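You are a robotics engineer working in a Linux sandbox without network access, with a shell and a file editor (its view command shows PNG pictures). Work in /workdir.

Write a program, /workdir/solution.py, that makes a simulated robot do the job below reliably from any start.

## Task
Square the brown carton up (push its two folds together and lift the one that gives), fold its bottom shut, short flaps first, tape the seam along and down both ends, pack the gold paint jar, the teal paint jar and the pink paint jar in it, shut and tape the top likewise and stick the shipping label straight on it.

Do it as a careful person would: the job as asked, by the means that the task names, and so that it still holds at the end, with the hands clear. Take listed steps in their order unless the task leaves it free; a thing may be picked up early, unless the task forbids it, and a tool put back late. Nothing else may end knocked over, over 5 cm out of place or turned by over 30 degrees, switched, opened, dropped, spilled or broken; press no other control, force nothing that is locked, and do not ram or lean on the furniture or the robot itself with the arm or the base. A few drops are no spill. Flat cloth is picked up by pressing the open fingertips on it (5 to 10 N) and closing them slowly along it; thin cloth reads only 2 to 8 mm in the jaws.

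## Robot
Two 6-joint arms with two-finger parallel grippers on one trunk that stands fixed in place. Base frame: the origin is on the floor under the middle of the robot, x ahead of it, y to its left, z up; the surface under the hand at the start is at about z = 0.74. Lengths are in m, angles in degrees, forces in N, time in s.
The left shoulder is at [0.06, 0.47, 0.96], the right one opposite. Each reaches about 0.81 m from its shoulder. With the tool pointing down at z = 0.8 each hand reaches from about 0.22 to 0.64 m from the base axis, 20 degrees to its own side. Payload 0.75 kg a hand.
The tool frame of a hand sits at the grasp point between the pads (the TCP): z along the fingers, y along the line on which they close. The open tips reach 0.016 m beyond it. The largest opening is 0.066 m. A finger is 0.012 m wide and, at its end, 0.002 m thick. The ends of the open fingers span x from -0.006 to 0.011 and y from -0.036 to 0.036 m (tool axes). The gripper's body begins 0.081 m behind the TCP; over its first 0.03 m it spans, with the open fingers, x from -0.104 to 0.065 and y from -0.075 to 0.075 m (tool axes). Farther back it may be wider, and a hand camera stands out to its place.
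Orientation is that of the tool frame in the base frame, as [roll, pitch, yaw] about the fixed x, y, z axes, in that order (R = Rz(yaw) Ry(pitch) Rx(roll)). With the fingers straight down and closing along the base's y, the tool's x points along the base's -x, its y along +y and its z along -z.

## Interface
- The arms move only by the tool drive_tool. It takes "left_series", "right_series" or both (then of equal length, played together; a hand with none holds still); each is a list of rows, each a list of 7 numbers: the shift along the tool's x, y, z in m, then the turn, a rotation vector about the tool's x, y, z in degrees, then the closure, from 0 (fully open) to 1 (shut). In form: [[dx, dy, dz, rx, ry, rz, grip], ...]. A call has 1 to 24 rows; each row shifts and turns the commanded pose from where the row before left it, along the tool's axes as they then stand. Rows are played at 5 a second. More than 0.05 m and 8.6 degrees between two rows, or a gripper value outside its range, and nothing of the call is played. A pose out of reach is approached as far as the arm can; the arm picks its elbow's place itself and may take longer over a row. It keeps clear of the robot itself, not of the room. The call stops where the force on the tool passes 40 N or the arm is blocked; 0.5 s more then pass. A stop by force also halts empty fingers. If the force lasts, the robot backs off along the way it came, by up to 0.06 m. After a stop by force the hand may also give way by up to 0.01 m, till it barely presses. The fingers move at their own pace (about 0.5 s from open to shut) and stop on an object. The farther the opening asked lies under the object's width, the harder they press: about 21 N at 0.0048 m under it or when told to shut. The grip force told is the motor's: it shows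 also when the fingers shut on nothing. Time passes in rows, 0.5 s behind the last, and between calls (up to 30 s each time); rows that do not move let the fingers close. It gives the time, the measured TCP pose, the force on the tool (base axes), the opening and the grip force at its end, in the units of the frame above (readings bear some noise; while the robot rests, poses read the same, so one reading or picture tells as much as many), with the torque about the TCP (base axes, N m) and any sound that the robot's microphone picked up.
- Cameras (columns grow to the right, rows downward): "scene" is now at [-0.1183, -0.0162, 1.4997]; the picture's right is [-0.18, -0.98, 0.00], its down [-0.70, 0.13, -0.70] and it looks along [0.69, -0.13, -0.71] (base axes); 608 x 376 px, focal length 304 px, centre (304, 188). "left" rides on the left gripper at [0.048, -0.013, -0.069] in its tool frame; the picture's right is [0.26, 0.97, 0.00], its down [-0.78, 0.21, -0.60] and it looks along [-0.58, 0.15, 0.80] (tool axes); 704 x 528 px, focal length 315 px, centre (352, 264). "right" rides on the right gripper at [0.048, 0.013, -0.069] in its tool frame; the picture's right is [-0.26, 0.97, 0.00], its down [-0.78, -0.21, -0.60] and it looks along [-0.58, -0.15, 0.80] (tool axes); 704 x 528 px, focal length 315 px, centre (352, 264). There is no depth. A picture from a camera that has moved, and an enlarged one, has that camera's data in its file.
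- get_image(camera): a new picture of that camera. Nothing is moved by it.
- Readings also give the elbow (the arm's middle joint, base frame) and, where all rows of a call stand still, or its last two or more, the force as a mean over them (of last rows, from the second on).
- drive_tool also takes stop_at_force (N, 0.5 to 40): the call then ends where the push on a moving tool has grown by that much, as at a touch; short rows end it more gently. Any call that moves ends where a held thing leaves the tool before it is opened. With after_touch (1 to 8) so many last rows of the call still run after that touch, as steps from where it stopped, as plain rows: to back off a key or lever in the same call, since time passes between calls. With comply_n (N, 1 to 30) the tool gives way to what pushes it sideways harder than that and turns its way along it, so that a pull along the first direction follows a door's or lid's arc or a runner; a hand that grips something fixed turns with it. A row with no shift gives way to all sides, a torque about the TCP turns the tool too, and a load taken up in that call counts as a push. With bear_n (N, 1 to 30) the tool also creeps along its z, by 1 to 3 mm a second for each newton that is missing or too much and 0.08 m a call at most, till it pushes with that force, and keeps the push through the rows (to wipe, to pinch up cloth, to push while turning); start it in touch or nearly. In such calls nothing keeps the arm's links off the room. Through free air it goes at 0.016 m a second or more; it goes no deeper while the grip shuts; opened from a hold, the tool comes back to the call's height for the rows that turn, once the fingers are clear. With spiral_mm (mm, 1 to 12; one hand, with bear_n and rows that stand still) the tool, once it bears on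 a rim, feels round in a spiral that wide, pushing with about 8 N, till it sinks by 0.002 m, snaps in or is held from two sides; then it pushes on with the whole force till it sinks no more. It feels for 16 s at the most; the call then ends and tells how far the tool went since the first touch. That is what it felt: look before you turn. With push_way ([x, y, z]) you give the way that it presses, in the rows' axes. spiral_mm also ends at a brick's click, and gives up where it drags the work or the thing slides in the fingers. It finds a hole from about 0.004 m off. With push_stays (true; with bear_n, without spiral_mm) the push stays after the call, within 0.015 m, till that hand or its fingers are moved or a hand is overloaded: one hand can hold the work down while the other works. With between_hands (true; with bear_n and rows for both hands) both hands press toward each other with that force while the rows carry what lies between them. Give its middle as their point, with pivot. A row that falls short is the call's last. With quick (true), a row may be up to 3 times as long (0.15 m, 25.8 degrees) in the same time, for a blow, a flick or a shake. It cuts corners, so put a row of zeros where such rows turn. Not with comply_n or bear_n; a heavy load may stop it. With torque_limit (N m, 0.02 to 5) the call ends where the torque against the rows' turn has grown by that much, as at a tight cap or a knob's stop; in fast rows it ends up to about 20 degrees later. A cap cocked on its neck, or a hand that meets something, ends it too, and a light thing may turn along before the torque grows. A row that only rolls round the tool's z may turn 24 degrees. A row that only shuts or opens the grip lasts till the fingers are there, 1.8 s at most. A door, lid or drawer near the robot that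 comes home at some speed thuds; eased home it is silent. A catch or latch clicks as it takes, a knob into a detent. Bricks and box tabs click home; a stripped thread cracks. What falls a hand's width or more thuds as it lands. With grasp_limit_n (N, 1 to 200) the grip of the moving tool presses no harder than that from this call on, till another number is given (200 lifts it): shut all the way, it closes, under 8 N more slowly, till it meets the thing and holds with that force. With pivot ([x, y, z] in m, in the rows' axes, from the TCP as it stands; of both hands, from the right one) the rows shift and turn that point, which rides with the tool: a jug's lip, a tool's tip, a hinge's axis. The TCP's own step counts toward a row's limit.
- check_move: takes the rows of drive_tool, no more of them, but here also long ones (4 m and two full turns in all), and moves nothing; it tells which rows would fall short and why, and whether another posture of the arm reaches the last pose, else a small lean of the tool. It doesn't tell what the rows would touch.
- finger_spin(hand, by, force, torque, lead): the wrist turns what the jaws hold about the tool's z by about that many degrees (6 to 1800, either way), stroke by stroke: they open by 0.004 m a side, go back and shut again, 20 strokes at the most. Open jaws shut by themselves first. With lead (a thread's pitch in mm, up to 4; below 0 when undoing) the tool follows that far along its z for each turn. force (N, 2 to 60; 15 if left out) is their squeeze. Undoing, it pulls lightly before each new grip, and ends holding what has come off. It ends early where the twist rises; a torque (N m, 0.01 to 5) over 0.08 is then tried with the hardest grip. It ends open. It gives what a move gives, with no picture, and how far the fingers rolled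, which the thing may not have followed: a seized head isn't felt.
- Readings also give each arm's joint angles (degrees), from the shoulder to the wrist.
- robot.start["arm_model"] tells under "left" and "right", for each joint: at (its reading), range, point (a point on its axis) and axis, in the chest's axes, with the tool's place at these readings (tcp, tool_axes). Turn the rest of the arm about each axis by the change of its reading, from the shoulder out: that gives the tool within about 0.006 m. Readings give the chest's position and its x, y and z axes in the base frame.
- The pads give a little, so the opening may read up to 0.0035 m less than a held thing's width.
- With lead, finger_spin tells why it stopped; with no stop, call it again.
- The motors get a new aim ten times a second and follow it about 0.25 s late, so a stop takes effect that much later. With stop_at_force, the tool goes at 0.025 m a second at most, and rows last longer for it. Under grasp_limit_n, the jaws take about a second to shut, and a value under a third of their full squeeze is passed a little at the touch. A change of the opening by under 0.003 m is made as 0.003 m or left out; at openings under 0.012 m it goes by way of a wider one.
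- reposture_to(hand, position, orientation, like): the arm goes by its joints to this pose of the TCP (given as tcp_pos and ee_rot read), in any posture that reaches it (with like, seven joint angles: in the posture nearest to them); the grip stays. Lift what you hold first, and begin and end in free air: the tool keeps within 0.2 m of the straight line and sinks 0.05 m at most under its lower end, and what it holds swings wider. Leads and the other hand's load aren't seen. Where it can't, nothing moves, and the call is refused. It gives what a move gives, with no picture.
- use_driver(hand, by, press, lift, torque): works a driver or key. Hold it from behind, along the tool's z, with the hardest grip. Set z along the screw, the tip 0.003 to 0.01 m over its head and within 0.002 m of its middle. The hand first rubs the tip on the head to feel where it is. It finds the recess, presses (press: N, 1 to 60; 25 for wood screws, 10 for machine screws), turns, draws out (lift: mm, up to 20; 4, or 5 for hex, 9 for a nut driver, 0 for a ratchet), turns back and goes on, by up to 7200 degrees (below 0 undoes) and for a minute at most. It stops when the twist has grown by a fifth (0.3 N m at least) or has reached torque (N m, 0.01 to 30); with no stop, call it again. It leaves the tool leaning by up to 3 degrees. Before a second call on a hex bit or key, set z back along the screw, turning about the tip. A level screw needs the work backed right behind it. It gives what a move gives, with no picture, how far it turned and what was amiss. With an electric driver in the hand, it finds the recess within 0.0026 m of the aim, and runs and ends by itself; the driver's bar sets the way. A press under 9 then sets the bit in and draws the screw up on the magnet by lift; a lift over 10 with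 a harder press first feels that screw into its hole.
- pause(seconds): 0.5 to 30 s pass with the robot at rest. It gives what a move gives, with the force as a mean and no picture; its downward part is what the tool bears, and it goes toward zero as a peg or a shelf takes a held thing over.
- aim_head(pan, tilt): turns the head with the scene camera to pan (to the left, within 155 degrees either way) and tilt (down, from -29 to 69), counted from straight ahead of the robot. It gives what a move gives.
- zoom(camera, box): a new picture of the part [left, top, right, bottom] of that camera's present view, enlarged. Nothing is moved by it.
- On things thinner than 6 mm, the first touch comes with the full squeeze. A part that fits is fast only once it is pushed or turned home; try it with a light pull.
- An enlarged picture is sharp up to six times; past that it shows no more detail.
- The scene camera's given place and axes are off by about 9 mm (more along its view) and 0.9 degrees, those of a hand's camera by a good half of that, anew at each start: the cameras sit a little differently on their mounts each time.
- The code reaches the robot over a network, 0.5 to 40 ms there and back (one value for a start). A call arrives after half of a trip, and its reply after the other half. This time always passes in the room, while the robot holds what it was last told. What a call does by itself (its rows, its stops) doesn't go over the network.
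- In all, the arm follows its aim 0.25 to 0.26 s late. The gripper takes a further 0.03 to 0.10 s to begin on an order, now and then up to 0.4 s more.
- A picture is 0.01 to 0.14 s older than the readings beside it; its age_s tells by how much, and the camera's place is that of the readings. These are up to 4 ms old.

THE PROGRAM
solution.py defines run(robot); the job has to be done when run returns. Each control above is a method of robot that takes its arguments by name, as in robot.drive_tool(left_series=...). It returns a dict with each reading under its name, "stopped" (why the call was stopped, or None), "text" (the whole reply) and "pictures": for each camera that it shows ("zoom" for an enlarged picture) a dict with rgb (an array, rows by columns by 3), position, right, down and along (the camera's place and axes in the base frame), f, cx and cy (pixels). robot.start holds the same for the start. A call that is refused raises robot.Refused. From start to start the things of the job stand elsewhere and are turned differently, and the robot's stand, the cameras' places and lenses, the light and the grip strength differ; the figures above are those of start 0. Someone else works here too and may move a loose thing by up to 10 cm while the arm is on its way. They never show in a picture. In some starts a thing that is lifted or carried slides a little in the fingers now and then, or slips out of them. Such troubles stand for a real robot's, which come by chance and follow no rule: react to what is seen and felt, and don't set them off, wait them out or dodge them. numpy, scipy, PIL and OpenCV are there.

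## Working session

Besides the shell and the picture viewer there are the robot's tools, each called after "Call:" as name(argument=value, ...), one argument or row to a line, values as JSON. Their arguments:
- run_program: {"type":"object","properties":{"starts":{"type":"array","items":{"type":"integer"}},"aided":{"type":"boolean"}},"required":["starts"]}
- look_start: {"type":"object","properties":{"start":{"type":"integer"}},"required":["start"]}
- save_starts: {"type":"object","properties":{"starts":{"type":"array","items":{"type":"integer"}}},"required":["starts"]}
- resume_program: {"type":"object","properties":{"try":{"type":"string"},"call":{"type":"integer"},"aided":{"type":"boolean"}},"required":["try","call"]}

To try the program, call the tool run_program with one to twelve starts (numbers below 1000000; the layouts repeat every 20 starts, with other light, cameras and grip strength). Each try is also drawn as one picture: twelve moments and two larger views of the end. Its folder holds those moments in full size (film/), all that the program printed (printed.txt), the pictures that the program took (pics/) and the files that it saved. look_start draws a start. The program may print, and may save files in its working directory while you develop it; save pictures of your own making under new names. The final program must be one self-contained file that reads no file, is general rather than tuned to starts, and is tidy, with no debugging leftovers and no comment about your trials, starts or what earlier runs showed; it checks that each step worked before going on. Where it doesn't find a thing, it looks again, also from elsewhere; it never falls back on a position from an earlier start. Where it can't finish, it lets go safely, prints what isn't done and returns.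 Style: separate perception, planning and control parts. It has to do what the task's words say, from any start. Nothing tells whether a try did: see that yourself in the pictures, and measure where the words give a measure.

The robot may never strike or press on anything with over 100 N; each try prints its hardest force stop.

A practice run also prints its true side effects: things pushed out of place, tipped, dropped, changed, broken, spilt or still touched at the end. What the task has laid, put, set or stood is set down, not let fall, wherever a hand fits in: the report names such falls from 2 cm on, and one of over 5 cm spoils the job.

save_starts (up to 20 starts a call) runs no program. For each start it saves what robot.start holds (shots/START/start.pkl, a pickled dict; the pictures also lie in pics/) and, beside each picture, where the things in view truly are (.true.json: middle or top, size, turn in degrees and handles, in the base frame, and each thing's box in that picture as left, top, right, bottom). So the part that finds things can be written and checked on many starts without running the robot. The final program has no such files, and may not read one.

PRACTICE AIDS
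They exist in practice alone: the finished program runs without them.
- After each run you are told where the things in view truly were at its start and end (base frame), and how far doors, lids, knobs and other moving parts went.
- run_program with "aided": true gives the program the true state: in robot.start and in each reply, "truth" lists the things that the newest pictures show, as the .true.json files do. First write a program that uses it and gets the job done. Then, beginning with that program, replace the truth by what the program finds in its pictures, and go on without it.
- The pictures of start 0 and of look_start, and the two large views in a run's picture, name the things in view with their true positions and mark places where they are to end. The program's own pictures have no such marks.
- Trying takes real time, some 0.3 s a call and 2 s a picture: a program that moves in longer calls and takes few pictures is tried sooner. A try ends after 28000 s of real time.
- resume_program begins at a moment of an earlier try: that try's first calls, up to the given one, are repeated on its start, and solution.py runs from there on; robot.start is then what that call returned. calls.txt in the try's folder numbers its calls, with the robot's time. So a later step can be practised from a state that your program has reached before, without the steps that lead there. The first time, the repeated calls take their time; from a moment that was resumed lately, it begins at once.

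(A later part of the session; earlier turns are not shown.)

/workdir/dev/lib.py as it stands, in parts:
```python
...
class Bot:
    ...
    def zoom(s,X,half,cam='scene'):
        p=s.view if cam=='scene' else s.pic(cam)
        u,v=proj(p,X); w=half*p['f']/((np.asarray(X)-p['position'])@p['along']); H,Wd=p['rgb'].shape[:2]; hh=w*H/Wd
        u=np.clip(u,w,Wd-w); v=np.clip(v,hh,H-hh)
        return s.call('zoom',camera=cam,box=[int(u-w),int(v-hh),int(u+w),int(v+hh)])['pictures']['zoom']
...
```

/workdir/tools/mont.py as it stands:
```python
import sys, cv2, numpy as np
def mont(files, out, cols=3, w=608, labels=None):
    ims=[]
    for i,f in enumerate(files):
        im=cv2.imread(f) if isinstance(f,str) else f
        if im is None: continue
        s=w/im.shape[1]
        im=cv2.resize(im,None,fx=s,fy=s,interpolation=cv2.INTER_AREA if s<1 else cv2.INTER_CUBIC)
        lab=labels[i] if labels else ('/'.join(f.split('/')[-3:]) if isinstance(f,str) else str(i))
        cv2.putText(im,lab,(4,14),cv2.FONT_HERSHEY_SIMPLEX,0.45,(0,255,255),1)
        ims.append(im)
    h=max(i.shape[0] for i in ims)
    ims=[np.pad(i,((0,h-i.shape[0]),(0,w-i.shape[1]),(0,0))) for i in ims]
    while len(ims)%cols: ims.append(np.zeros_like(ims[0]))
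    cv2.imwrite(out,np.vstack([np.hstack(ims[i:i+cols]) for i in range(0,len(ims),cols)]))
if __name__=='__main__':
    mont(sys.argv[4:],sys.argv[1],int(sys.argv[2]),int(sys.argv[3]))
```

```bash
cd /workdir; cat src/b_things.py; grep -n "def fit_carton" -A75 src/c_percept.py
```

```text
# ----- the things -------------------------------------------------------------------------------------
# A shape is a list of convex parts, each an array of its corners.

TABLE = 0.74
PLATE_FRONT, PLATE_REAR, PLATE_SIDE, PLATE_TOP = 0.18, -0.24, 0.605, 0.83
JARS = ("gold", "teal", "pink")
JAR_RADIUS, JAR_HEIGHT = 0.024, 0.064
LENGTH, WIDTH, DEPTH, FLAP, CARD = 0.22, 0.15, 0.096, 0.075, 0.0035
LABEL_LENGTH, LABEL_WIDTH, FEEDER_TOP = 0.114, 0.076, 0.815
LABEL_PINCH = -0.04


def block(xs, ys, zs):
    return np.array([(x, y, z) for x in xs for y in ys for z in zs], float)


def cylinder(x, y, radius, zs):
    return np.array([(x + radius * cos(a), y + radius * sin(a), z) for a in range(0, 360, 15) for z in zs])


def placed(pose, shape):
    return [pose @ part for part in shape]


def on_table(x, y, yaw=0.0, height=0.0):
    return Pose((x, y, TABLE + height), rz(yaw))


JAR = [cylinder(0, 0, 0.0238, (0.003, 0.043)), cylinder(0, 0, 0.0225, (0.05, JAR_HEIGHT))]
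LABEL = [block((-LABEL_LENGTH / 2, LABEL_LENGTH / 2), (-LABEL_WIDTH / 2, LABEL_WIDTH / 2), (0,))]
FEEDER = [block((-0.034, 0.086), (-0.06, 0.06), (TABLE - FEEDER_TOP, 0)), *LABEL]
LEAFLET = [np.array([(x, y, z) for x, z in ((0, 0), (0.134, 0.265)) for y in (-0.21, 0.21)])]
LEAFLET_BULK = [block((0.134 * k / 10, 0.19), (-0.21, 0.21), (0, 0.265 * (k + 0.5) / 10)) for k in range(10)]


def drooping_label(pinch, sag):
    """The label as it hangs, in three pieces, from a pinch on its near end."""
    piece = block((0, LABEL_LENGTH / 3), (-LABEL_WIDTH / 2, LABEL_WIDTH / 2), (0,))
    frame = pinch @ Pose((0, 0, 0), ry(15 + sag)) @ Pose((-LABEL_LENGTH / 2 - LABEL_PINCH, 0, 0))
    shape = []
    for bend in (15, 6, 0):
        shape.append(frame @ piece)
        frame = frame @ Pose((LABEL_LENGTH / 3, 0, 0), ry(bend))
    return shape


# The tape gun's frame: from the middle of the roller, x toward the nose, z up as the gun lies on the table.
GUN_AXIS_HEIGHT, GUN_MIDDLE = 0.029, vec(-0.14, 0.05, 0)
GUN_ROLL = [cylinder(-0.108, 0.06, 0.054, (-0.023, 0.025))]
GUN_RED = [cylinder(-0.108, 0.06, 0.037, (0.026,)), block((-0.291, -0.166), (0.0235, 0.0435), (-0.017, 0.017))]
GUN_STRIP = [cylinder(0, 0, 0.012, (-0.023, 0.025)),
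             np.array([(x, y, z) for x, y in ((-0.064, 0.091), (-0.01, -0.007)) for z in (-0.023, 0.025)])]
GUN = GUN_ROLL + GUN_RED + GUN_STRIP


def handle_grip(pitch, along, across, up):
    """The tool in the gun's frame."""
    return Pose((along, across, up), axes((sin(pitch), 0, -cos(pitch)), y=(0, -1, 0)))


# The gun is taken at 35 degrees. It may swing down in the jaws, at most till it rests against the hand.
TAKING_GRIP, SWUNG_GRIP = handle_grip(35, -0.195, 0.0315, -0.006), handle_grip(49, -0.206, 0.035, -0.008)

# How far the short and the long flaps of one end are folded in.
FLAPS_OPEN, SHORTS_IN, HALF_SHUT, FLAPS_SHUT = (0, 0), (93, 0), (93, 45), (93, 90)
STANDING, LYING, UPSIDE_DOWN = 0, -90, -180
FLAT_SKEW = 88.0


def wall_frame(kind, side, skew):
    """The middle of a wall's inner face, y outward. Side 1 is the left short wall and the far long one."""
    if kind == "short":
        return Pose((-side * LENGTH / 2, 0, 0), rz(90 * side - skew))
    return Pose(side * WIDTH / 2 * vec(sin(skew), cos(skew), 0), rz(90 - 90 * side))


HINGE_HEIGHT = {"short": DEPTH / 2 - 0.004, "long": DEPTH / 2}


@lru_cache(maxsize=64)
def carton_panels(skew, flaps, other_flaps):
    panels = []
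    for index, (kind, span) in enumerate((("short", WIDTH), ("long", LENGTH))):
        flap = block((0.0025 - span / 2, span / 2 - 0.0025), (0, CARD), (0, FLAP))
        parts = [block((-span / 2, span / 2), (0, CARD), (-DEPTH / 2, DEPTH / 2))]
        parts += [(Pose((0, 0, HINGE_HEIGHT[kind]), rx(angles[index])) @ flap) * (1, 1, end)
                  for end, angles in ((1, flaps), (-1, other_flaps))]
        panels += [wall_frame(kind, side, skew) @ part for side in (1, -1) for part in parts]
    return np.array(panels)


@dataclass(frozen=True)
class Carton:
    """The carton, resting on the table.

    Its frame lies in its middle, with x along the seam toward the right hand and z toward the end that is worked on.
    That end is up while it stands and toward the robot while it lies. Skew is how far it is from square.
    """

    x: float
    y: float
    heading: float = 0.0
    roll: float = STANDING
    skew: float = 0.0
    flaps: tuple = FLAPS_OPEN
    other_flaps: tuple = FLAPS_OPEN

    def but(self, **changes):
        return replace(self, **changes)

    def at(self, place):
        return self.but(x=place[0], y=place[1], heading=place[2])

    def toward(self, other, share):
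        return self.but(**{name: getattr(self, name) + share * (getattr(other, name) - getattr(self, name))
                           for name in ("x", "y", "heading", "roll", "skew")})

    @property
    def is_tube(self):
        """Whether the end that is not worked on is still open."""
        return self.other_flaps == FLAPS_OPEN

    @property
    def may_shear(self):
        """It does unless it lies flat or an end is shut."""
        return self.skew != FLAT_SKEW and FLAPS_SHUT not in (self.flaps, self.other_flaps)

    @property
    def place(self):
        return vec(self.x, self.y, self.heading)

    @property
    def p(self):
        return self.pose.p

    @cached_property
    def pose(self):
        R = rz(self.heading) @ ry(self.roll) @ rz(-90)
        return Pose((self.x, self.y, TABLE - (carton_panels(self.skew, self.flaps, self.other_flaps) @ R[2]).min()), R)

    @property
    def shape(self):
        return self.pose @ carton_panels(self.skew, self.flaps, self.other_flaps)

    @property
    def rim(self):
        return self.pose @ Pose((0, 0, DEPTH / 2))

    def hinge(self, kind, hand):
        """On the crease of the flap that this hand works: y outward, z along the open flap."""
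        return self.pose @ wall_frame(kind, SIDE[hand], self.skew) @ Pose((0, CARD / 2, HINGE_HEIGHT[kind]))

    @property
    def floor(self):
        """While it lies: on the table under the middle of its lower wall, x away from the robot."""
        return on_table(self.x, self.y, self.heading) @ Pose((0, WIDTH / 2 * sin(self.skew), 0))

    def skewed(self, skew):
        """While it lies: with another skew and the lower wall left in its place."""
        x, y, _ = self.floor @ (0, -WIDTH / 2 * sin(skew), 0)
        return self.but(x=x, y=y, skew=skew)
265:def fit_carton(view, evidence, guess, free_skew=False, reach=0.016):
266-    """The carton that covers the evidence best near a guess, and its score in pixels."""
267-    def carton(x):
268-        heading = guess.heading + wrap(x[2] - guess.heading, 180)
269-        return guess.but(x=x[0], y=x[1], heading=heading, skew=x[3] if free_skew else guess.skew)
270-
271-    count = 4 if free_skew else 3
272-    smooth = cv2.GaussianBlur(evidence, (0, 0), 0.0015 * view.scale(guess.pose.p))
273-    best, score = climb(lambda x: covered(view, smooth, carton(x).shape), (*guess.place, guess.skew)[:count],
274-                        (reach, reach, 6, 6)[:count], 4)
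275-    return carton(best), score
276-
277-
278-def belied(view, carton):
279-    """Whether the upper side looks wrong for the carton's state. An open end is dark, and the bottom has tape on it."""
280-    patch = on_table(*carton.place) @ block((-0.05, 0.05), (-0.06, 0.06), (carton.shape[..., 2].max() - TABLE,))
281-    dark = np.quantile(view.at(view.hsv[2], np.linspace(np.linspace(*patch[:2], 12), np.linspace(*patch[2:], 12), 12)), 0.3) < 0.82
282-    if carton.roll == STANDING:
283-        return dark == (carton.flaps == FLAPS_SHUT)
284-    return dark or (filled(view, "tape", [patch]) > 0.2) != (carton.roll == UPSIDE_DOWN)
285-
286-
287-def find_carton(view, expected, *others):
288-    """The carton in the state that fits best, near where it is expected or at any patch of card; or None."""
289-    evidence = view.evidence("brown")
290-    elsewhere = (point[:2] for point in blobs(view, view.colour("card"), expected.p[2], 0.015)[:3])
291-    for x, y in (expected.p[:2], *elsewhere):
292-        fits = [fit_carton(view, evidence, guess.but(x=x, y=y), guess.may_shear) for guess in (expected, *others)]
293-        merits = [score * (1 + 0.03 * (k == 0) - 0.2 * belied(view, fit)) for k, (fit, score) in enumerate(fits)]
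294-        carton, score = fits[np.argmax(merits)]
295-        inside = view.mask(carton.shape)
296-        around = view.mask(carton.p + 1.2 * (carton.shape - carton.p)) - inside
297-        if (carton.x > 0.22 and score > 0.35 * inside.sum() and filled(view, "brown", carton.shape) > 0.85
298-                and cv2.mean(view.colour("card"), around)[0] < 0.35):
299-            return carton
300-    return None
301-
302-
303-def is_taped(view, carton):
304-    """Whether tape, which is richer in colour than the card beside it, runs along the seam and down the near wall."""
305-    pieces = [block((u, u + 0.04), (-0.006, 0.006), (CARD,)) for u in np.arange(-0.1, 0.08, 0.04)]
306-    pieces += [block((-LENGTH / 2 - CARD,), (-0.006, 0.006), (-0.03, -0.01))]
307-    right, seam, left = (vec(*(cv2.mean(view.hsv[1], view.mask([carton.rim @ (piece + (0, y, 0))]))[0] for piece in pieces))
308-                         for y in (-0.055, 0, 0.055))
309-    return all(seam > 0.6 * (left + right))
310-
311-
312-def lies_in(view, colour, carton):
313-    """Whether a fair part of a jar of that colour shows within the carton."""
314-    inside = carton.pose @ block((-0.06, 0.06), (-WIDTH / 2, WIDTH / 2), (-DEPTH / 2, 0.02))
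315-    return covered(view, view.colour(colour), [inside]) > 0.6 * (JAR_RADIUS * view.scale(carton.p)) ** 2
316-
317-
318-def bare_table(view, spot):
319-    return filled(view, "grey", [cylinder(spot[0], spot[1], 0.05, (TABLE,))])
320-
321-
322-def cloths(view):
323-    """The rough bulk of each brightly coloured thing on the table."""
324-    vivid = np.uint8(view.colour("vivid") * (1 - view.colour("brown")) > 0.5)
325-    shape = []
326-    for outline in cv2.findContours(vivid, cv2.RETR_EXTERNAL, cv2.CHAIN_APPROX_SIMPLE)[0]:
327-        points = view.on_level(cv2.convexHull(outline)[:, 0], TABLE + 0.02)
328-        middle = points.mean(0)
329-        if cv2.contourArea(outline) > 0.007 * view.scale(middle) ** 2 and 0.2 < middle[0] < 0.8:
330-            shape.append(points + 0.03 * UP)
331-    return shape
332-
333-
334-def paper(view):
335-    """White paper, its print included."""
336-    size = 2 * int(0.006 * view.scale((0.5, 0, TABLE))) + 1
337-    closed = cv2.morphologyEx(np.uint8(view.colour("white") > 0.5), cv2.MORPH_CLOSE, np.ones((size, size)))
338-    return np.maximum(view.colour("white"), np.float32(cv2.erode(np.uint8(ndimage.binary_fill_holes(closed)), None)))
339-
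340-
```

```bash
cd /workdir; python3 tools/mont.py /tmp/m168.png 3 530 $(ls runs/121_start168/pics/*.png | tail -6)
cat > solution.py <<'E'
import numpy as np
def run(robot):
    r = robot.start
    print({k: v for k, v in r.items() if k.startswith('right')})
    print(r['text'][:600])
    r = robot.get_image(camera='scene')
    for t in r.get('truth', []):
        if 'gun' in t['name']: print(t)
    robot.zoom(camera='scene', box=[330, 100, 530, 224])
    robot.zoom(camera='scene', box=[230, 100, 430, 224])
E
```

```text
(no output)
```

View /tmp/m168.png

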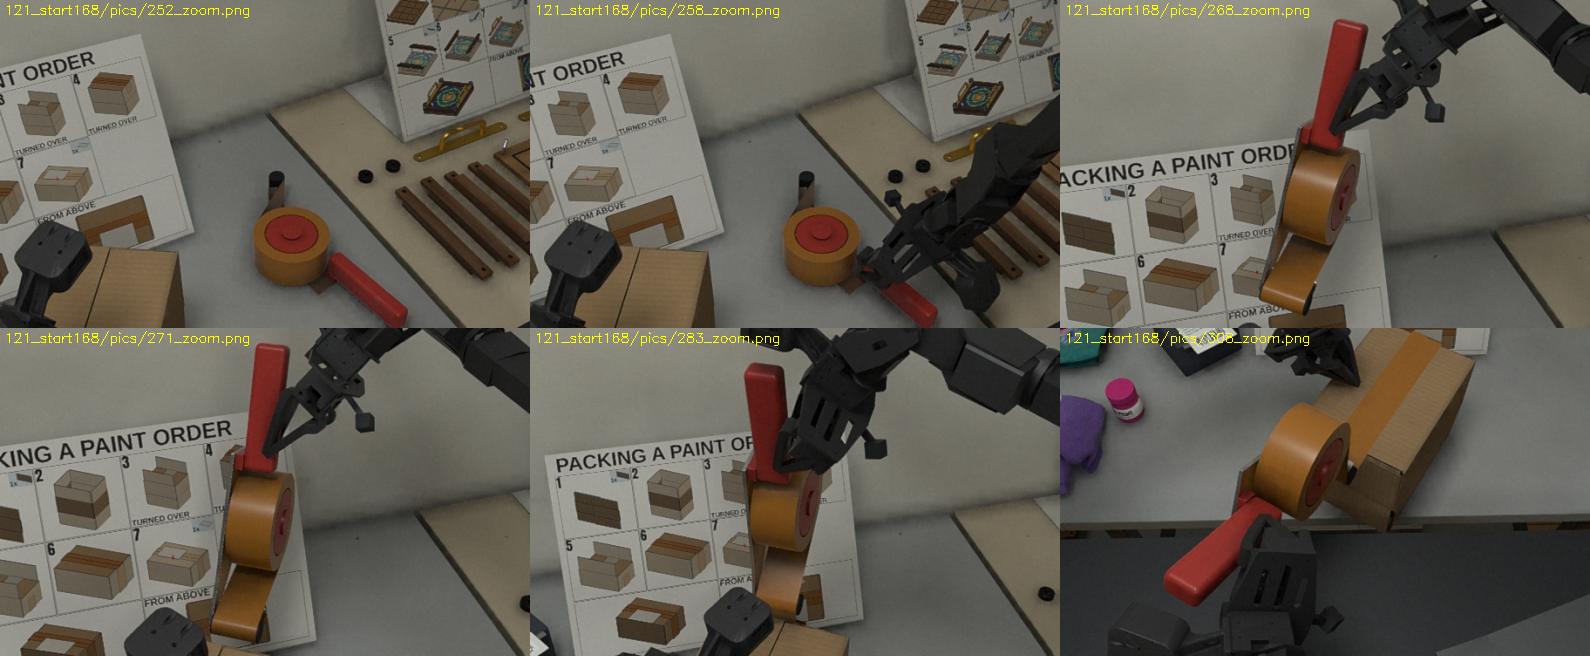

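Call:
resume_program(
  try="121_start168",
  call=290,
  aided=true,
)

```text
start 168: the program ran to its end; ended at 545 s after 3 calls; force stops 1, the hardest at 40 N; side effects: order gun is still touched; picture: runs/122_start168/film.png
truly, at the start (base frame, m): brown carton middle [0.424, -0.06, 0.742], turned -99.0 degrees; gold paint jar middle [0.356, 0.224, 0.772], turned 163.0 degrees; brown carton inside top [0.383, -0.053, 0.818], turned -99.0 degrees; teal paint jar middle [0.45, 0.155, 0.772], turned -125.0 degrees; pink paint jar middle [0.459, 0.326, 0.772], turned -110.0 degrees; shipping label middle [0.59, 0.205, 0.815], turned -54.0 degrees; brown carton left bottom flap middle [0.348, -0.012, 0.748], turned to 0.0 degrees (shut 90.0, open 0.0); brown carton front bottom flap middle [0.339, -0.046, 0.742], turned to 0.0 degrees (shut 90.0, open 0.0); brown carton back bottom flap middle [0.315, -0.194, 0.751], turned to 0.0 degrees (shut 90.0, open 0.0); brown carton left wall middle [0.43, -0.025, 0.748], turned to 2.0 degrees (shut 90.0, open 0.0); brown carton back wall middle [0.4, -0.208, 0.751], turned to 178.0 degrees (shut 90.0, open 0.0); purple t-shirt middle [0.399, 0.453, 0.761], its own corners (two of the hem, then the upper outer ends) [[0.356, 0.445, 0.745], [0.342, 0.472, 0.742], [0.385, 0.408, 0.741], [0.342, 0.526, 0.741]], the middle of its top edge [0.438, 0.442, 0.746], 27% lying open; brown carton left top flap middle [0.511, -0.039, 0.748], turned to 0.0 degrees (shut 90.0, open 0.0); brown carton front top flap middle [0.509, -0.074, 0.742], turned to 0.0 degrees (shut 90.0, open 0.0); brown carton back top flap middle [0.485, -0.222, 0.751], turned to 0.0 degrees (shut 90.0, open 0.0); label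 feeder middle [0.611, 0.22, 0.777], turned -54.0 degrees
truly, at the end (base frame, m): 
truly, parts that move: brown carton left bottom flap turns from 90 (shut) to 0 (open) degrees: 0 at the start, -10.1 to 172 on the way, 102.3 at the end; brown carton front bottom flap turns from 90 (shut) to 0 (open) degrees: 0 at the start, 0 to 91 on the way, 90.9 at the end; brown carton back bottom flap turns from 90 (shut) to 0 (open) degrees: 0 at the start, 0 to 90.9 on the way, 90.9 at the end; brown carton left wall turns from 90 (shut) to 0 (open) degrees: 2 at the start, 2 to 135 on the way, 89.1 at the end; brown carton back wall turns from 90 (shut) to 0 (open) degrees: 178 at the start, 45 to 178 on the way, 90.9 at the end; brown carton left top flap turns from 90 (shut) to 0 (open) degrees: 0 at the start, -1.2 to 0 on the way, -1 at the end; brown carton front top flap turns from 90 (shut) to 0 (open) degrees: 0 at the start, -0.5 to 6.1 on the way, 0.7 at the end; brown carton back top flap turns from 90 (shut) to 0 (open) degrees: 0 at the start, -0.5 to 1.4 on the way, 1.4 at the end
{'right_tcp_pos': [0.394, -0.441, 0.7858], 'right_ee_rot': [179.0, -39.0, 15.7], 'right_ft_force': [1.4, -1.0, 1.7], 'right_ft_torque': [0.05, 0.31, 0.13], 'right_width': 0.0216, 'right_gripper_force': 33.2, 'right_joint angles': [-0.4, 16.0, 0.0, 150.1, 158.8, 25.8, 6.6], 'right_elbow': [0.2001, -0.4713, 1.232], "right joints allow a turn about the tool's z of": [170.0, -180.0]}
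time_s: 545.4
left_tcp_pos: [0.3985, 0.6281, 1.2959]
left_ee_rot: [-122.9, 32.8, -110.1]
left_ft_force: [-2.0, -2.9, -5.6]
left_ft_torque: [0.08, -0.16, 0.09]
left_width: 0.0081
left_gripper_force: 0.0
left_joint angles: [-45.0, -19.8, 0.0, 85.3, 43.4, 68.0, 7.8]
left_elbow: [0.0278, 0.4381, 1.2618]
right_tcp_pos: [0.394, -0.441, 0.7858]
right_ee_rot: [179.0, -39.0, 15.7]
right_ft_force: [1.4, -1.0, 1.7]
right_ft_torque: [0.05, 0.31, 0.13]
right_width: 0.0216
right_gripper_force: 33.2
right_joint angles: [-0.4, 16.0, 0.0, 150.1, 158.8, 25.8, 6.6]
right_elbow: [0.2001, -0.4713, 1.232]
right joi
```

```bash
cd /workdir; ls runs/122_start168/pics; python3 tools/mont.py /tmp/m168.png 2 800 $(ls runs/122_start168/pics/*zoom.png) runs/121_start168/film/10_563s.png runs/121_start168/film/11_607s.png; grep -h "return_gun" runs/117_start14[24]/log.txt | head -24 | cut -c1-150
```

```text
336_scene.json
336_scene.png
337_zoom.json
337_zoom.png
338_zoom.json
338_zoom.png
#283 return_gun:1973 |r p[361 -582 1075] e[0 -1 -3] F[12 -3 0] w22.1  
#284 return_gun:1974 |r p[358 -582 865] e[-3 -1 -1] F[0 -1 2] w22.1  
#285 return_gun:1974 |r p[358 -582 832] e[-2 -2 -1] F[1 -3 1] w21.9  
#286 return_gun:1975 |r p[360 -582 765] e[0 -1 0] F[-7 3 5] w21.8  
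#287 return_gun:1976 |r p[360 -581 877] e[0 0 -1] F[0 1 -7] w65.6  
#288 return_gun:1977 |r p[388 -688 1300] e[-2 1 -4] F[-4 7 -8] w65.6 ||  
#534 return_gun:1973 |r p[356 -572 1073] e[1 2 -5] F[11 -4 0] w22.1  
#535 return_gun:1974 |r p[353 -574 864] e[-2 0 -2] F[1 -2 1] w22.1  
#536 return_gun:1974 |r p[353 -573 830] e[-2 1 -3] F[0 -2 -1] w22.1  
#537 return_gun:1975 |r p[355 -573 764] e[0 2 -2] F[-6 3 5] w21.9  
#538 return_gun:1976 |r p[355 -572 876] e[0 2 -2] F[0 2 -8] w65.6  
#539 return_gun:1977 |r p[389 -688 1300] e[-1 1 -3] F[-4 6 -9] w65.6 ||  
#320 return_gun:1973 |r p[404 -522 1075] e[1 0 -2] F[13 -1 -2] w21.8  
#321 return_gun:1974 |r p[400 -522 898] e[-2 0 -1] F[2 1 2] w21.8  
#322 return_gun:1974 |r p[400 -524 832] e[-3 -2 -1] F[1 0 -1] w21.8  
#323 return_gun:1975 |r p[404 -523 766] e[1 -1 1] F[-6 1 6] w21.8  
#324 return_gun:1976 |r p[401 -522 878] e[-1 0 -1] F[1 2 -6] w65.9  
#325 return_gun:1977 |r p[370 -738 1319] e[-1 1 -2] F[-5 6 -9] w65.9 ||  
#569 return_gun:1973 |r p[402 -514 1072] e[1 0 -5] F[12 -1 0] w21.8 || C[347 -121 790] hrt[51 0 0] sk1 btf=90 rtf=102 
#570 return_gun:1974 |r p[399 -513 895] e[-2 1 -4] F[1 0 2] w21.8 || C[348 -121 790] hrt[51 0 0] sk1 bbf=90 btf=90 ftf=91 rbf=90 rtf=102 
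#571 return_gun:1974 |r p[398 -513 829] e[-3 0 -4] F[0 -2 -1] w21.8  
#572 return_gun:1975 |r p[402 -513 764] e[1 1 -1] F[-7 1 9] w21.8 || C[348 -121 790] hrt[51 0 0] sk1 bbf=90 btf=90 fbf=90 rbf=90 rtf=102 
#573 return_gun:1976 |r p[400 -511 876] e[-1 3 -2] F[1 3 -7] w66.1 || C[348 -121 790] hrt[51 0 0] sk1 bbf=90 btf=90 ftf=91 rbf=90 rtf=102 
#574 return_gun:1977 |r p[373 -738 1318] e[1 2 -3] F[-4 7 -10] w66.1 ||  
```

View /tmp/m168.png

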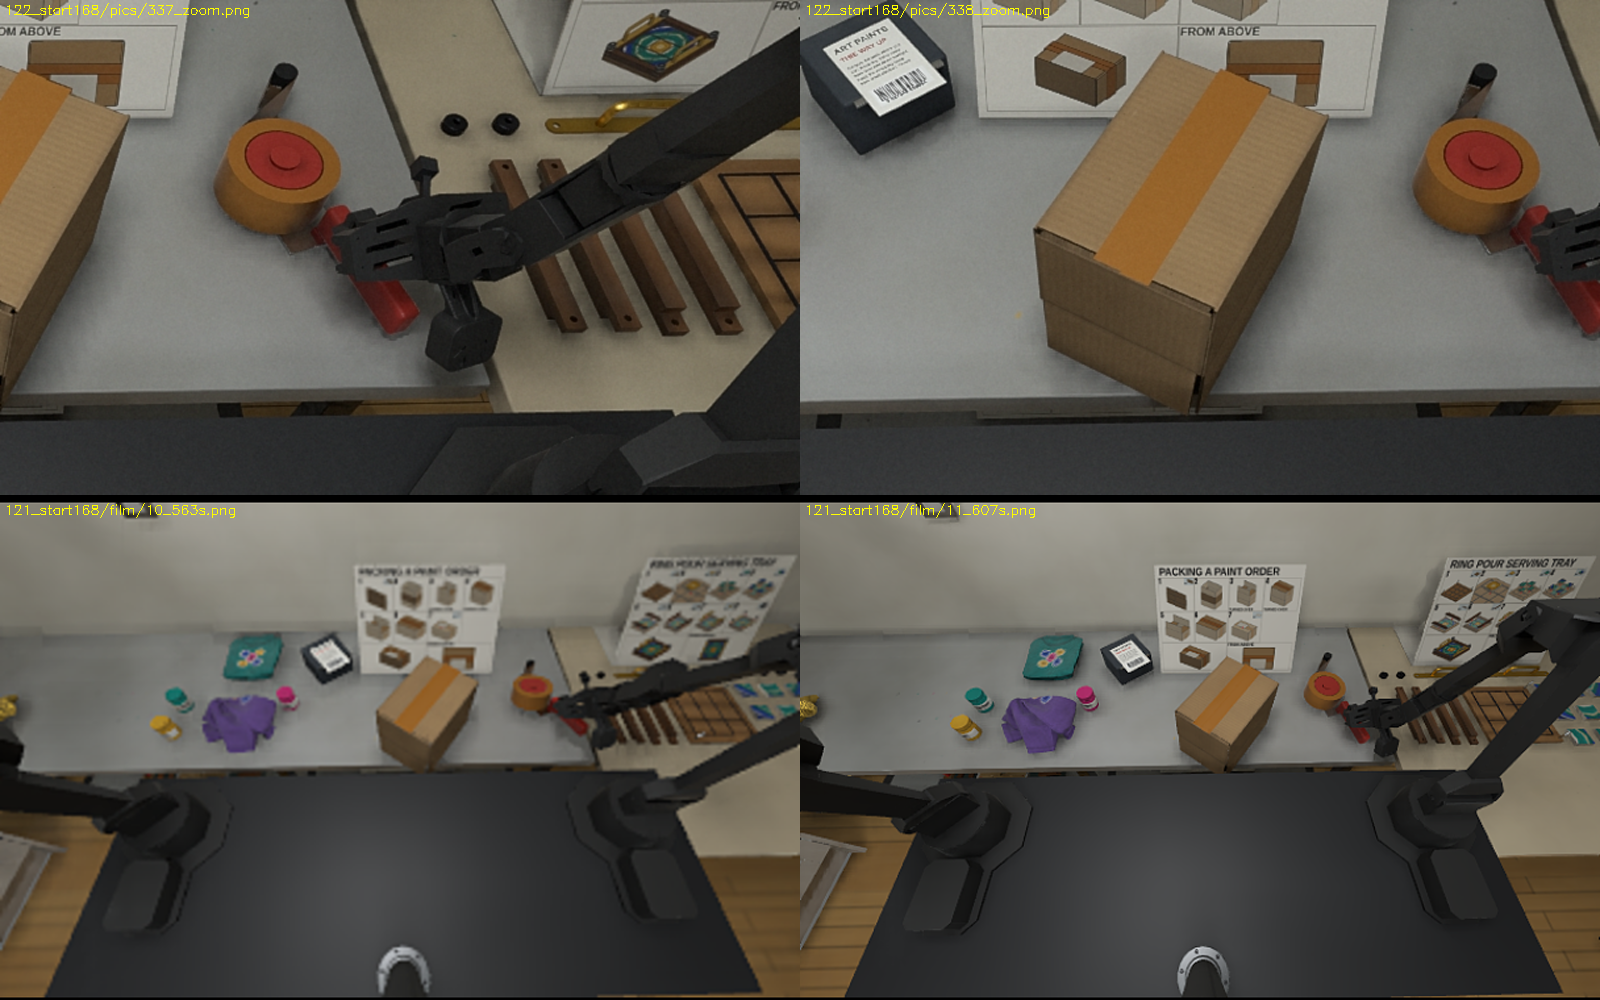

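```bash
cd /workdir; for d in runs/117_start* runs/11[89]_* runs/112_start*; do echo -n "$(basename $d): "; grep -A40 "^=== 9 " $d/log.txt | grep -E "^#.*tip_over.*hrt" | tail -4 | sed -E 's/^#([0-9]+) tip_over:([0-9]+).*\|\| C(\[[^]]*\]) hrt(\[[^]]*\]).*/\2\3\4/' | tr '\n' ' '; echo; done; grep -A32 "^=== 9 " runs/117_start142/log.txt | cut -c1-200 | tail -12
```

```text
117_start123: 1887[367 -83 864][58 -180 0] 1889[367 -86 865][58 -180 1] 1891[416 -35 818][-6 -90 0] 1892[413 -33 818][-4 -90 0] 
117_start142: 1887[369 -103 864][57 -180 0] 1889[368 -104 864][60 -180 0] 1891[408 -44 818][18 -90 0] 1892[397 -34 818][14 -90 0] 
117_start144: 1887[365 -101 864][55 -180 0] 1889[364 -104 866][57 -180 1] 1891[419 -44 820][5 -90 1] 1892[412 -41 819][5 -90 0] 
117_start147: 1887[359 -104 865][63 -180 1] 1889[357 -103 868][66 -180 2] 1891[426 -42 819][7 -90 0] 1892[412 -32 819][5 -90 0] 
117_start148: 1887[362 -97 864][60 -180 0] 1889[360 -100 864][62 -180 0] 1891[405 -35 818][6 -90 0] 1892[399 -34 818][5 -90 0] 
117_start150: 
117_start151: 1887[367 -92 864][50 -180 0] 1889[368 -94 865][51 -180 1] 1891[406 -35 820][8 -91 0] 1892[397 -32 818][7 -90 0] 
117_start154: 1887[357 -91 864][55 -180 0] 1889[356 -93 865][56 -180 1] 1891[434 -71 832][3 -60 0] 1892[386 -71 818][2 -90 0] 
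117_start155: 1887[359 -90 864][53 -180 0] 1889[359 -92 866][54 -180 1] 1891[428 -34 820][5 -90 1] 1892[418 -30 819][5 -90 0] 
117_start159: 1887[355 -91 864][51 -180 0] 1889[357 -92 865][52 -180 1] 1891[424 -24 818][2 -90 0] 1892[420 -20 819][2 -90 0] 
117_start160: 1887[371 -113 864][52 -180 0] 1889[371 -117 864][54 -180 0] 1891[399 -38 823][14 -85 0] 1892[392 -32 819][12 -90 0] 
117_start66: 1889[354 -100 865][61 -180 1] 1891[425 -35 818][1 -90 0] 1892[423 -32 818][2 -90 0] 1893[423 -33 818][2 -90 0] 
118_start150: 
119_start147: 
112_start100: 1880[372 -108 864][54 -180 0] 1882[373 -109 864][54 -180 0] 1884[397 -35 818][12 -90 0] 1885[393 -32 818][11 -90 0] 
112_start112: 1880[359 -94 864][54 -180 0] 1882[359 -95 864][54 -180 0] 1884[418 -35 818][3 -90 0] 1885[416 -32 818][3 -90 0] 
112_start117: 1880[361 -103 865][56 -180 0] 1882[360 -104 865][57 -180 1] 1884[405 -37 823][5 -90 3] 1885[402 -34 818][4 -90 0] 
112_start121: 1880[363 -100 865][60 -180 0] 1882[363 -102 865][60 -180 0] 1884[395 -33 824][4 -85 1] 1885[395 -32 818][3 -90 0] 
112_start123: 1880[369 -78 864][59 -180 0] 1880[369 -79 864][58 -180 0] 1882[369 -80 864][58 -180 0] 1884[376 -68 818][31 -90 0] 
112_start127: 1880[357 -102 865][61 -180 0] 1882[357 -103 865][61 -180 1] 1884[402 -26 826][3 -91 3] 1885[393 -21 819][3 -90 0] 
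112_start135: 
112_start66: 1880[315 1 864][68 -180 0] 1880[314 -1 864][69 -180 0] 1882[313 -2 864][70 -180 0] 1884[346 -24 818][44 -90 0] 
112_start73: 1880[365 -89 865][56 -180 0] 1882[365 -90 865][56 -180 0] 1884[419 -32 818][2 -90 0] 1885[417 -30 819][3 -90 0] 
112_start83: 1880[367 -84 864][58 -180 0] 1880[367 -85 864][58 -180 0] 1882[367 -86 864][58 -180 0] 1884[369 -56 818][36 -90 0] 
112_start89: 1880[373 -104 864][48 -180 0] 1882[373 -105 864][49 -180 0] 1884[399 -38 827][16 -77 0] 1885[394 -35 819][17 -90 0] 
112_start99: 1880[355 -91 864][55 -180 0] 1882[354 -91 864][55 -180 0] 1884[424 -32 818][-1 -90 0] 1885[422 -30 819][0 -90 0] 
#316 tip_over:1887 |l p[240 -63 868] e[-2 0 0] F[0 16 3] w0.0 |r p[437 -206 865] e[0 -1 -2] F[13 2 -5] w0.0 || C[368 -104 864] hrt[55 -180 0] sk-0 bbf=90 fbf=90 lbf=90 rbf=90 
#317 tip_over:1887 |l p[240 -65 868] e[-4 -1 -1] F[-4 17 3] w0.0 |r p[437 -206 866] e[2 -2 -2] F[15 2 -7] w0.0 || C[369 -105 864] hrt[55 -180 0] sk-0 bbf=90 fbf=90 lbf=90 rbf=90 
#318 tip_over:1887 |l p[240 -67 868] e[-6 -2 -1] F[-3 19 4] w0.0 |r p[438 -206 866] e[4 -3 -1] F[17 -1 -6] w0.0 || C[369 -103 864] hrt[57 -180 0] sk-0 bbf=90 fbf=90 lbf=90 rbf=90 
#319 tip_over:1887 |l p[240 -68 868] e[-7 -2 -1] F[-5 19 4] w0.0 |r p[438 -206 867] e[6 -5 -1] F[18 -1 -6] w0.0  
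#320 tip_over:1889 |l p[239 -76 868] e[-17 -4 -1] F[-12 24 6] w0.0 |r p[439 -206 870] e[16 -11 2] r[0 -2 -3] F[26 -3 -6] w0.0 || C[368 -104 864] hrt[60 -180 0] sk-0 bbf=90 fbf=90 lbf=90 rbf=90 
#321 tip_over:1891 |l p[408 84 851] e[9 10 -11] F[-20 24 3] w0.0 |r p[446 -161 871] e[19 -28 10] r[0 -2 -4] F[-7 -30 14] w0.0 || C[408 -44 818] hrt[18 -90 0] sk-0 bbf=90 fbf=90 lbf=90 rbf=90 
#322 tip_over:1892 |l p[399 129 858] e[9 -4 -5] F[11 -6 -5] w0.0 |r p[426 -188 860] e[-8 4 -1] F[13 5 -5] w0.0 || C[397 -34 818] hrt[14 -90 0] sk-0 bbf=90 fbf=90 lbf=90 rbf=90 
#323 tip_over:1893 |l p[398 140 956] e[9 -3 -4] F[-1 -1 -7] w0.0 |r p[428 -199 958] e[-8 3 -1] F[-1 1 -6] w0.0  
#324 tip_over:1894 |l p[385 541 1292] e[10 -5 -3] F[6 6 7] w0.0 |r p[333 -516 1274] e[-8 3 -1] F[6 -5 7] w0.0 ||  
#328 find:1599 zoom scene
>> saw carton [398 -35] h13.2 roll-90 sk0.0 fl0 ERR [1 -1 0] h-0.4 sk0.4
=== 10 stand the carton on its bottom (after call 328, t=614.2, real 1077)
```

Call:
resume_program(
  try="121_start171",
  call=478,
  aided=true,
)

```text
start 171: the program ran to its end; ended at 865 s after 3 calls; force stops 0; side effects: order carton right is still touched; order carton left is still touched; picture: runs/123_start171/film.png
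truly, at the start (base frame, m): brown carton middle [0.478, -0.075, 0.742], turned -90.0 degrees; gold paint jar middle [0.506, 0.213, 0.772], turned 55.0 degrees; brown carton inside top [0.436, -0.075, 0.818], turned -90.0 degrees; teal paint jar middle [0.361, 0.187, 0.772], turned 16.0 degrees; pink paint jar middle [0.463, 0.09, 0.772], turned -39.0 degrees; shipping label middle [0.62, 0.18, 0.815], turned -90.0 degrees; brown carton left bottom flap middle [0.396, -0.04, 0.748], turned to 0.0 degrees (shut 90.0, open 0.0); brown carton front bottom flap middle [0.392, -0.075, 0.742], turned to 0.0 degrees (shut 90.0, open 0.0); brown carton back bottom flap middle [0.392, -0.225, 0.751], turned to 0.0 degrees (shut 90.0, open 0.0); brown carton left wall middle [0.478, -0.04, 0.748], turned to 2.0 degrees (shut 90.0, open 0.0); brown carton back wall middle [0.478, -0.225, 0.751], turned to 178.0 degrees (shut 90.0, open 0.0); brown carton left top flap middle [0.56, -0.04, 0.748], turned to 0.0 degrees (shut 90.0, open 0.0); brown carton front top flap middle [0.564, -0.075, 0.742], turned to 0.0 degrees (shut 90.0, open 0.0); purple t-shirt middle [0.449, 0.403, 0.761], its own corners (two of the hem, then the upper outer ends) [[0.406, 0.395, 0.745], [0.392, 0.422, 0.742], [0.435, 0.358, 0.741], [0.392, 0.477, 0.741]], the middle of its top edge [0.488, 0.392, 0.746], 27% lying open; brown carton back top flap middle [0.564, -0.225, 0.751], turned to 0.0 degrees (shut 90.0, open 0.0); label feeder middle [0.646, 0.18, 0.777], turned -90.0 degrees
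truly, at the end (base frame, m): brown carton middle [0.464, -0.028, 0.879], turned -80.0 degrees; gold paint jar middle [0.346, 0.559, 0.772], turned 103.0 degrees; brown carton inside top [0.436, -0.033, 0.797], turned -80.0 degrees; teal paint jar middle [0.368, 0.657, 0.772], turned 91.0 degrees; pink paint jar middle [0.447, 0.6, 0.772], turned 24.0 degrees; shipping label middle [0.62, 0.18, 0.815], turned -90.0 degrees; brown carton right wall middle [0.427, -0.145, 0.828], turned to 92.3 degrees (shut 90.0, open 0.0); brown carton left wall middle [0.388, 0.075, 0.828], turned to 92.3 degrees (shut 90.0, open 0.0); brown carton right bottom flap middle [0.448, -0.103, 0.8], turned to 97.3 degrees (shut 90.0, open 0.0); brown carton left bottom flap middle [0.419, 0.043, 0.798], turned to 97.2 degrees (shut 90.0, open 0.0); brown carton right top flap middle [0.373, -0.155, 0.89], turned to 0.0 degrees (shut 90.0, open 0.0); brown carton left top flap middle [0.334, 0.066, 0.89], turned to -0.2 degrees (shut 90.0, open 0.0); brown carton front bottom flap middle [0.468, -0.027, 0.818], turned to 90.2 degrees (shut 90.0, open 0.0); brown carton back bottom flap middle [0.41, -0.031, 0.767], turned to 90.5 degrees (shut 90.0, open 0.0); brown carton front top flap middle [0.407, -0.038, 0.943], turned to 1.3 degrees (shut 90.0, open 0.0); brown carton back wall middle [0.351, -0.042, 0.777], turned to 87.7 degrees (shut 90.0, open 0.0)
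truly, parts that move: brown carton left bottom flap turns from 90 (shut) to 0 (open) degrees: 0 at the start, -7.9 to 172 on the way, 97.2 at the end; brown carton front bottom flap turns from 90 (shut) to 0 (open) degrees: 0 at the start, -0.1 to 90.3 on the way, 90.2 at the end; brown carton back bottom flap turns from 90 (shut) to 0 (open) degrees: 0 at the start, 0 to 90.6 on the way, 90.5 at the end; brown carton left wall turns from 90 (shut) to 0 (open) degrees: 2 at the start, 2 to 131.8 on the way, 92.3 at the end; brown carton back wall turns from 90 (shut) to 0 (open) degrees: 178 at the start, 48.2 to 178 on the way, 87.7 at the end; brown carton left top flap turns from 90 (shut) to 0 (open) degrees: 0 at the start, -0.2 to 0.1 on the way, -0.2 at the end; brown carton front top flap turns from 90 (shut) to 0 (open) degrees: 0 at the start, -1 to 2 on the way, 1.3 at the end; brown carton back top flap turns from 90 (shut) to 0 (open) degrees: 0 at the start, 0 to 3.4 on the way, 1.1 at the end
{'right_tcp_pos': [0.4379, -0.1602, 0.8544], 'right_ee_rot': [125.7, 30.6, -121.0], 'right_ft_force': [-9.3, -23.6, 3.7], 'right_ft_torque': [-0.31, -0.29, -0.04], 'right_width': 0.0, 'right_gripper_force': 16.7, 'right_joint angles': [19.8, 48.3, 0.0, 74.0, -125.2, -88.4, 107.0], 'right_elbow': [0.3081, -0.381, 1.115], "right joints allow a turn about the tool's z of": [60.0, -280.0]}
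time_s: 864.6
left_tcp_pos: [0.4109, 0.0907, 0.8542]
left_ee_rot: [-128.4, 27.0, 129.7]
left_ft_force: [-14.3, 23.1, 4.8]
left_ft_torque: [0.28, -0.15, -0.11]
left_width: 0.0
left_gripper_force: 17.2
left_joint angles: [28.4, 43.5, 0.0, 81.5, 60.5, 73.1, -64.2]
left_elbow: [0.2802, 0.3507, 1.1369]
right_tcp_pos: [0.4379, -0.1602, 0.8544]
right_ee_rot: [125.7, 30.6, -121.0]
right_ft_force: [-9.3, -23.6, 3.7]
right_ft_torque: [-0.31, -0.29, -0.04]
right_width: 0.0
right_gripper_force: 16.7
right_joint angles: [19.8, 48.3, 0.0, 74.0, -125.2, -88.4, 107.0]
right_elbow: [0.3081, -0.381, 1.115]
left
```

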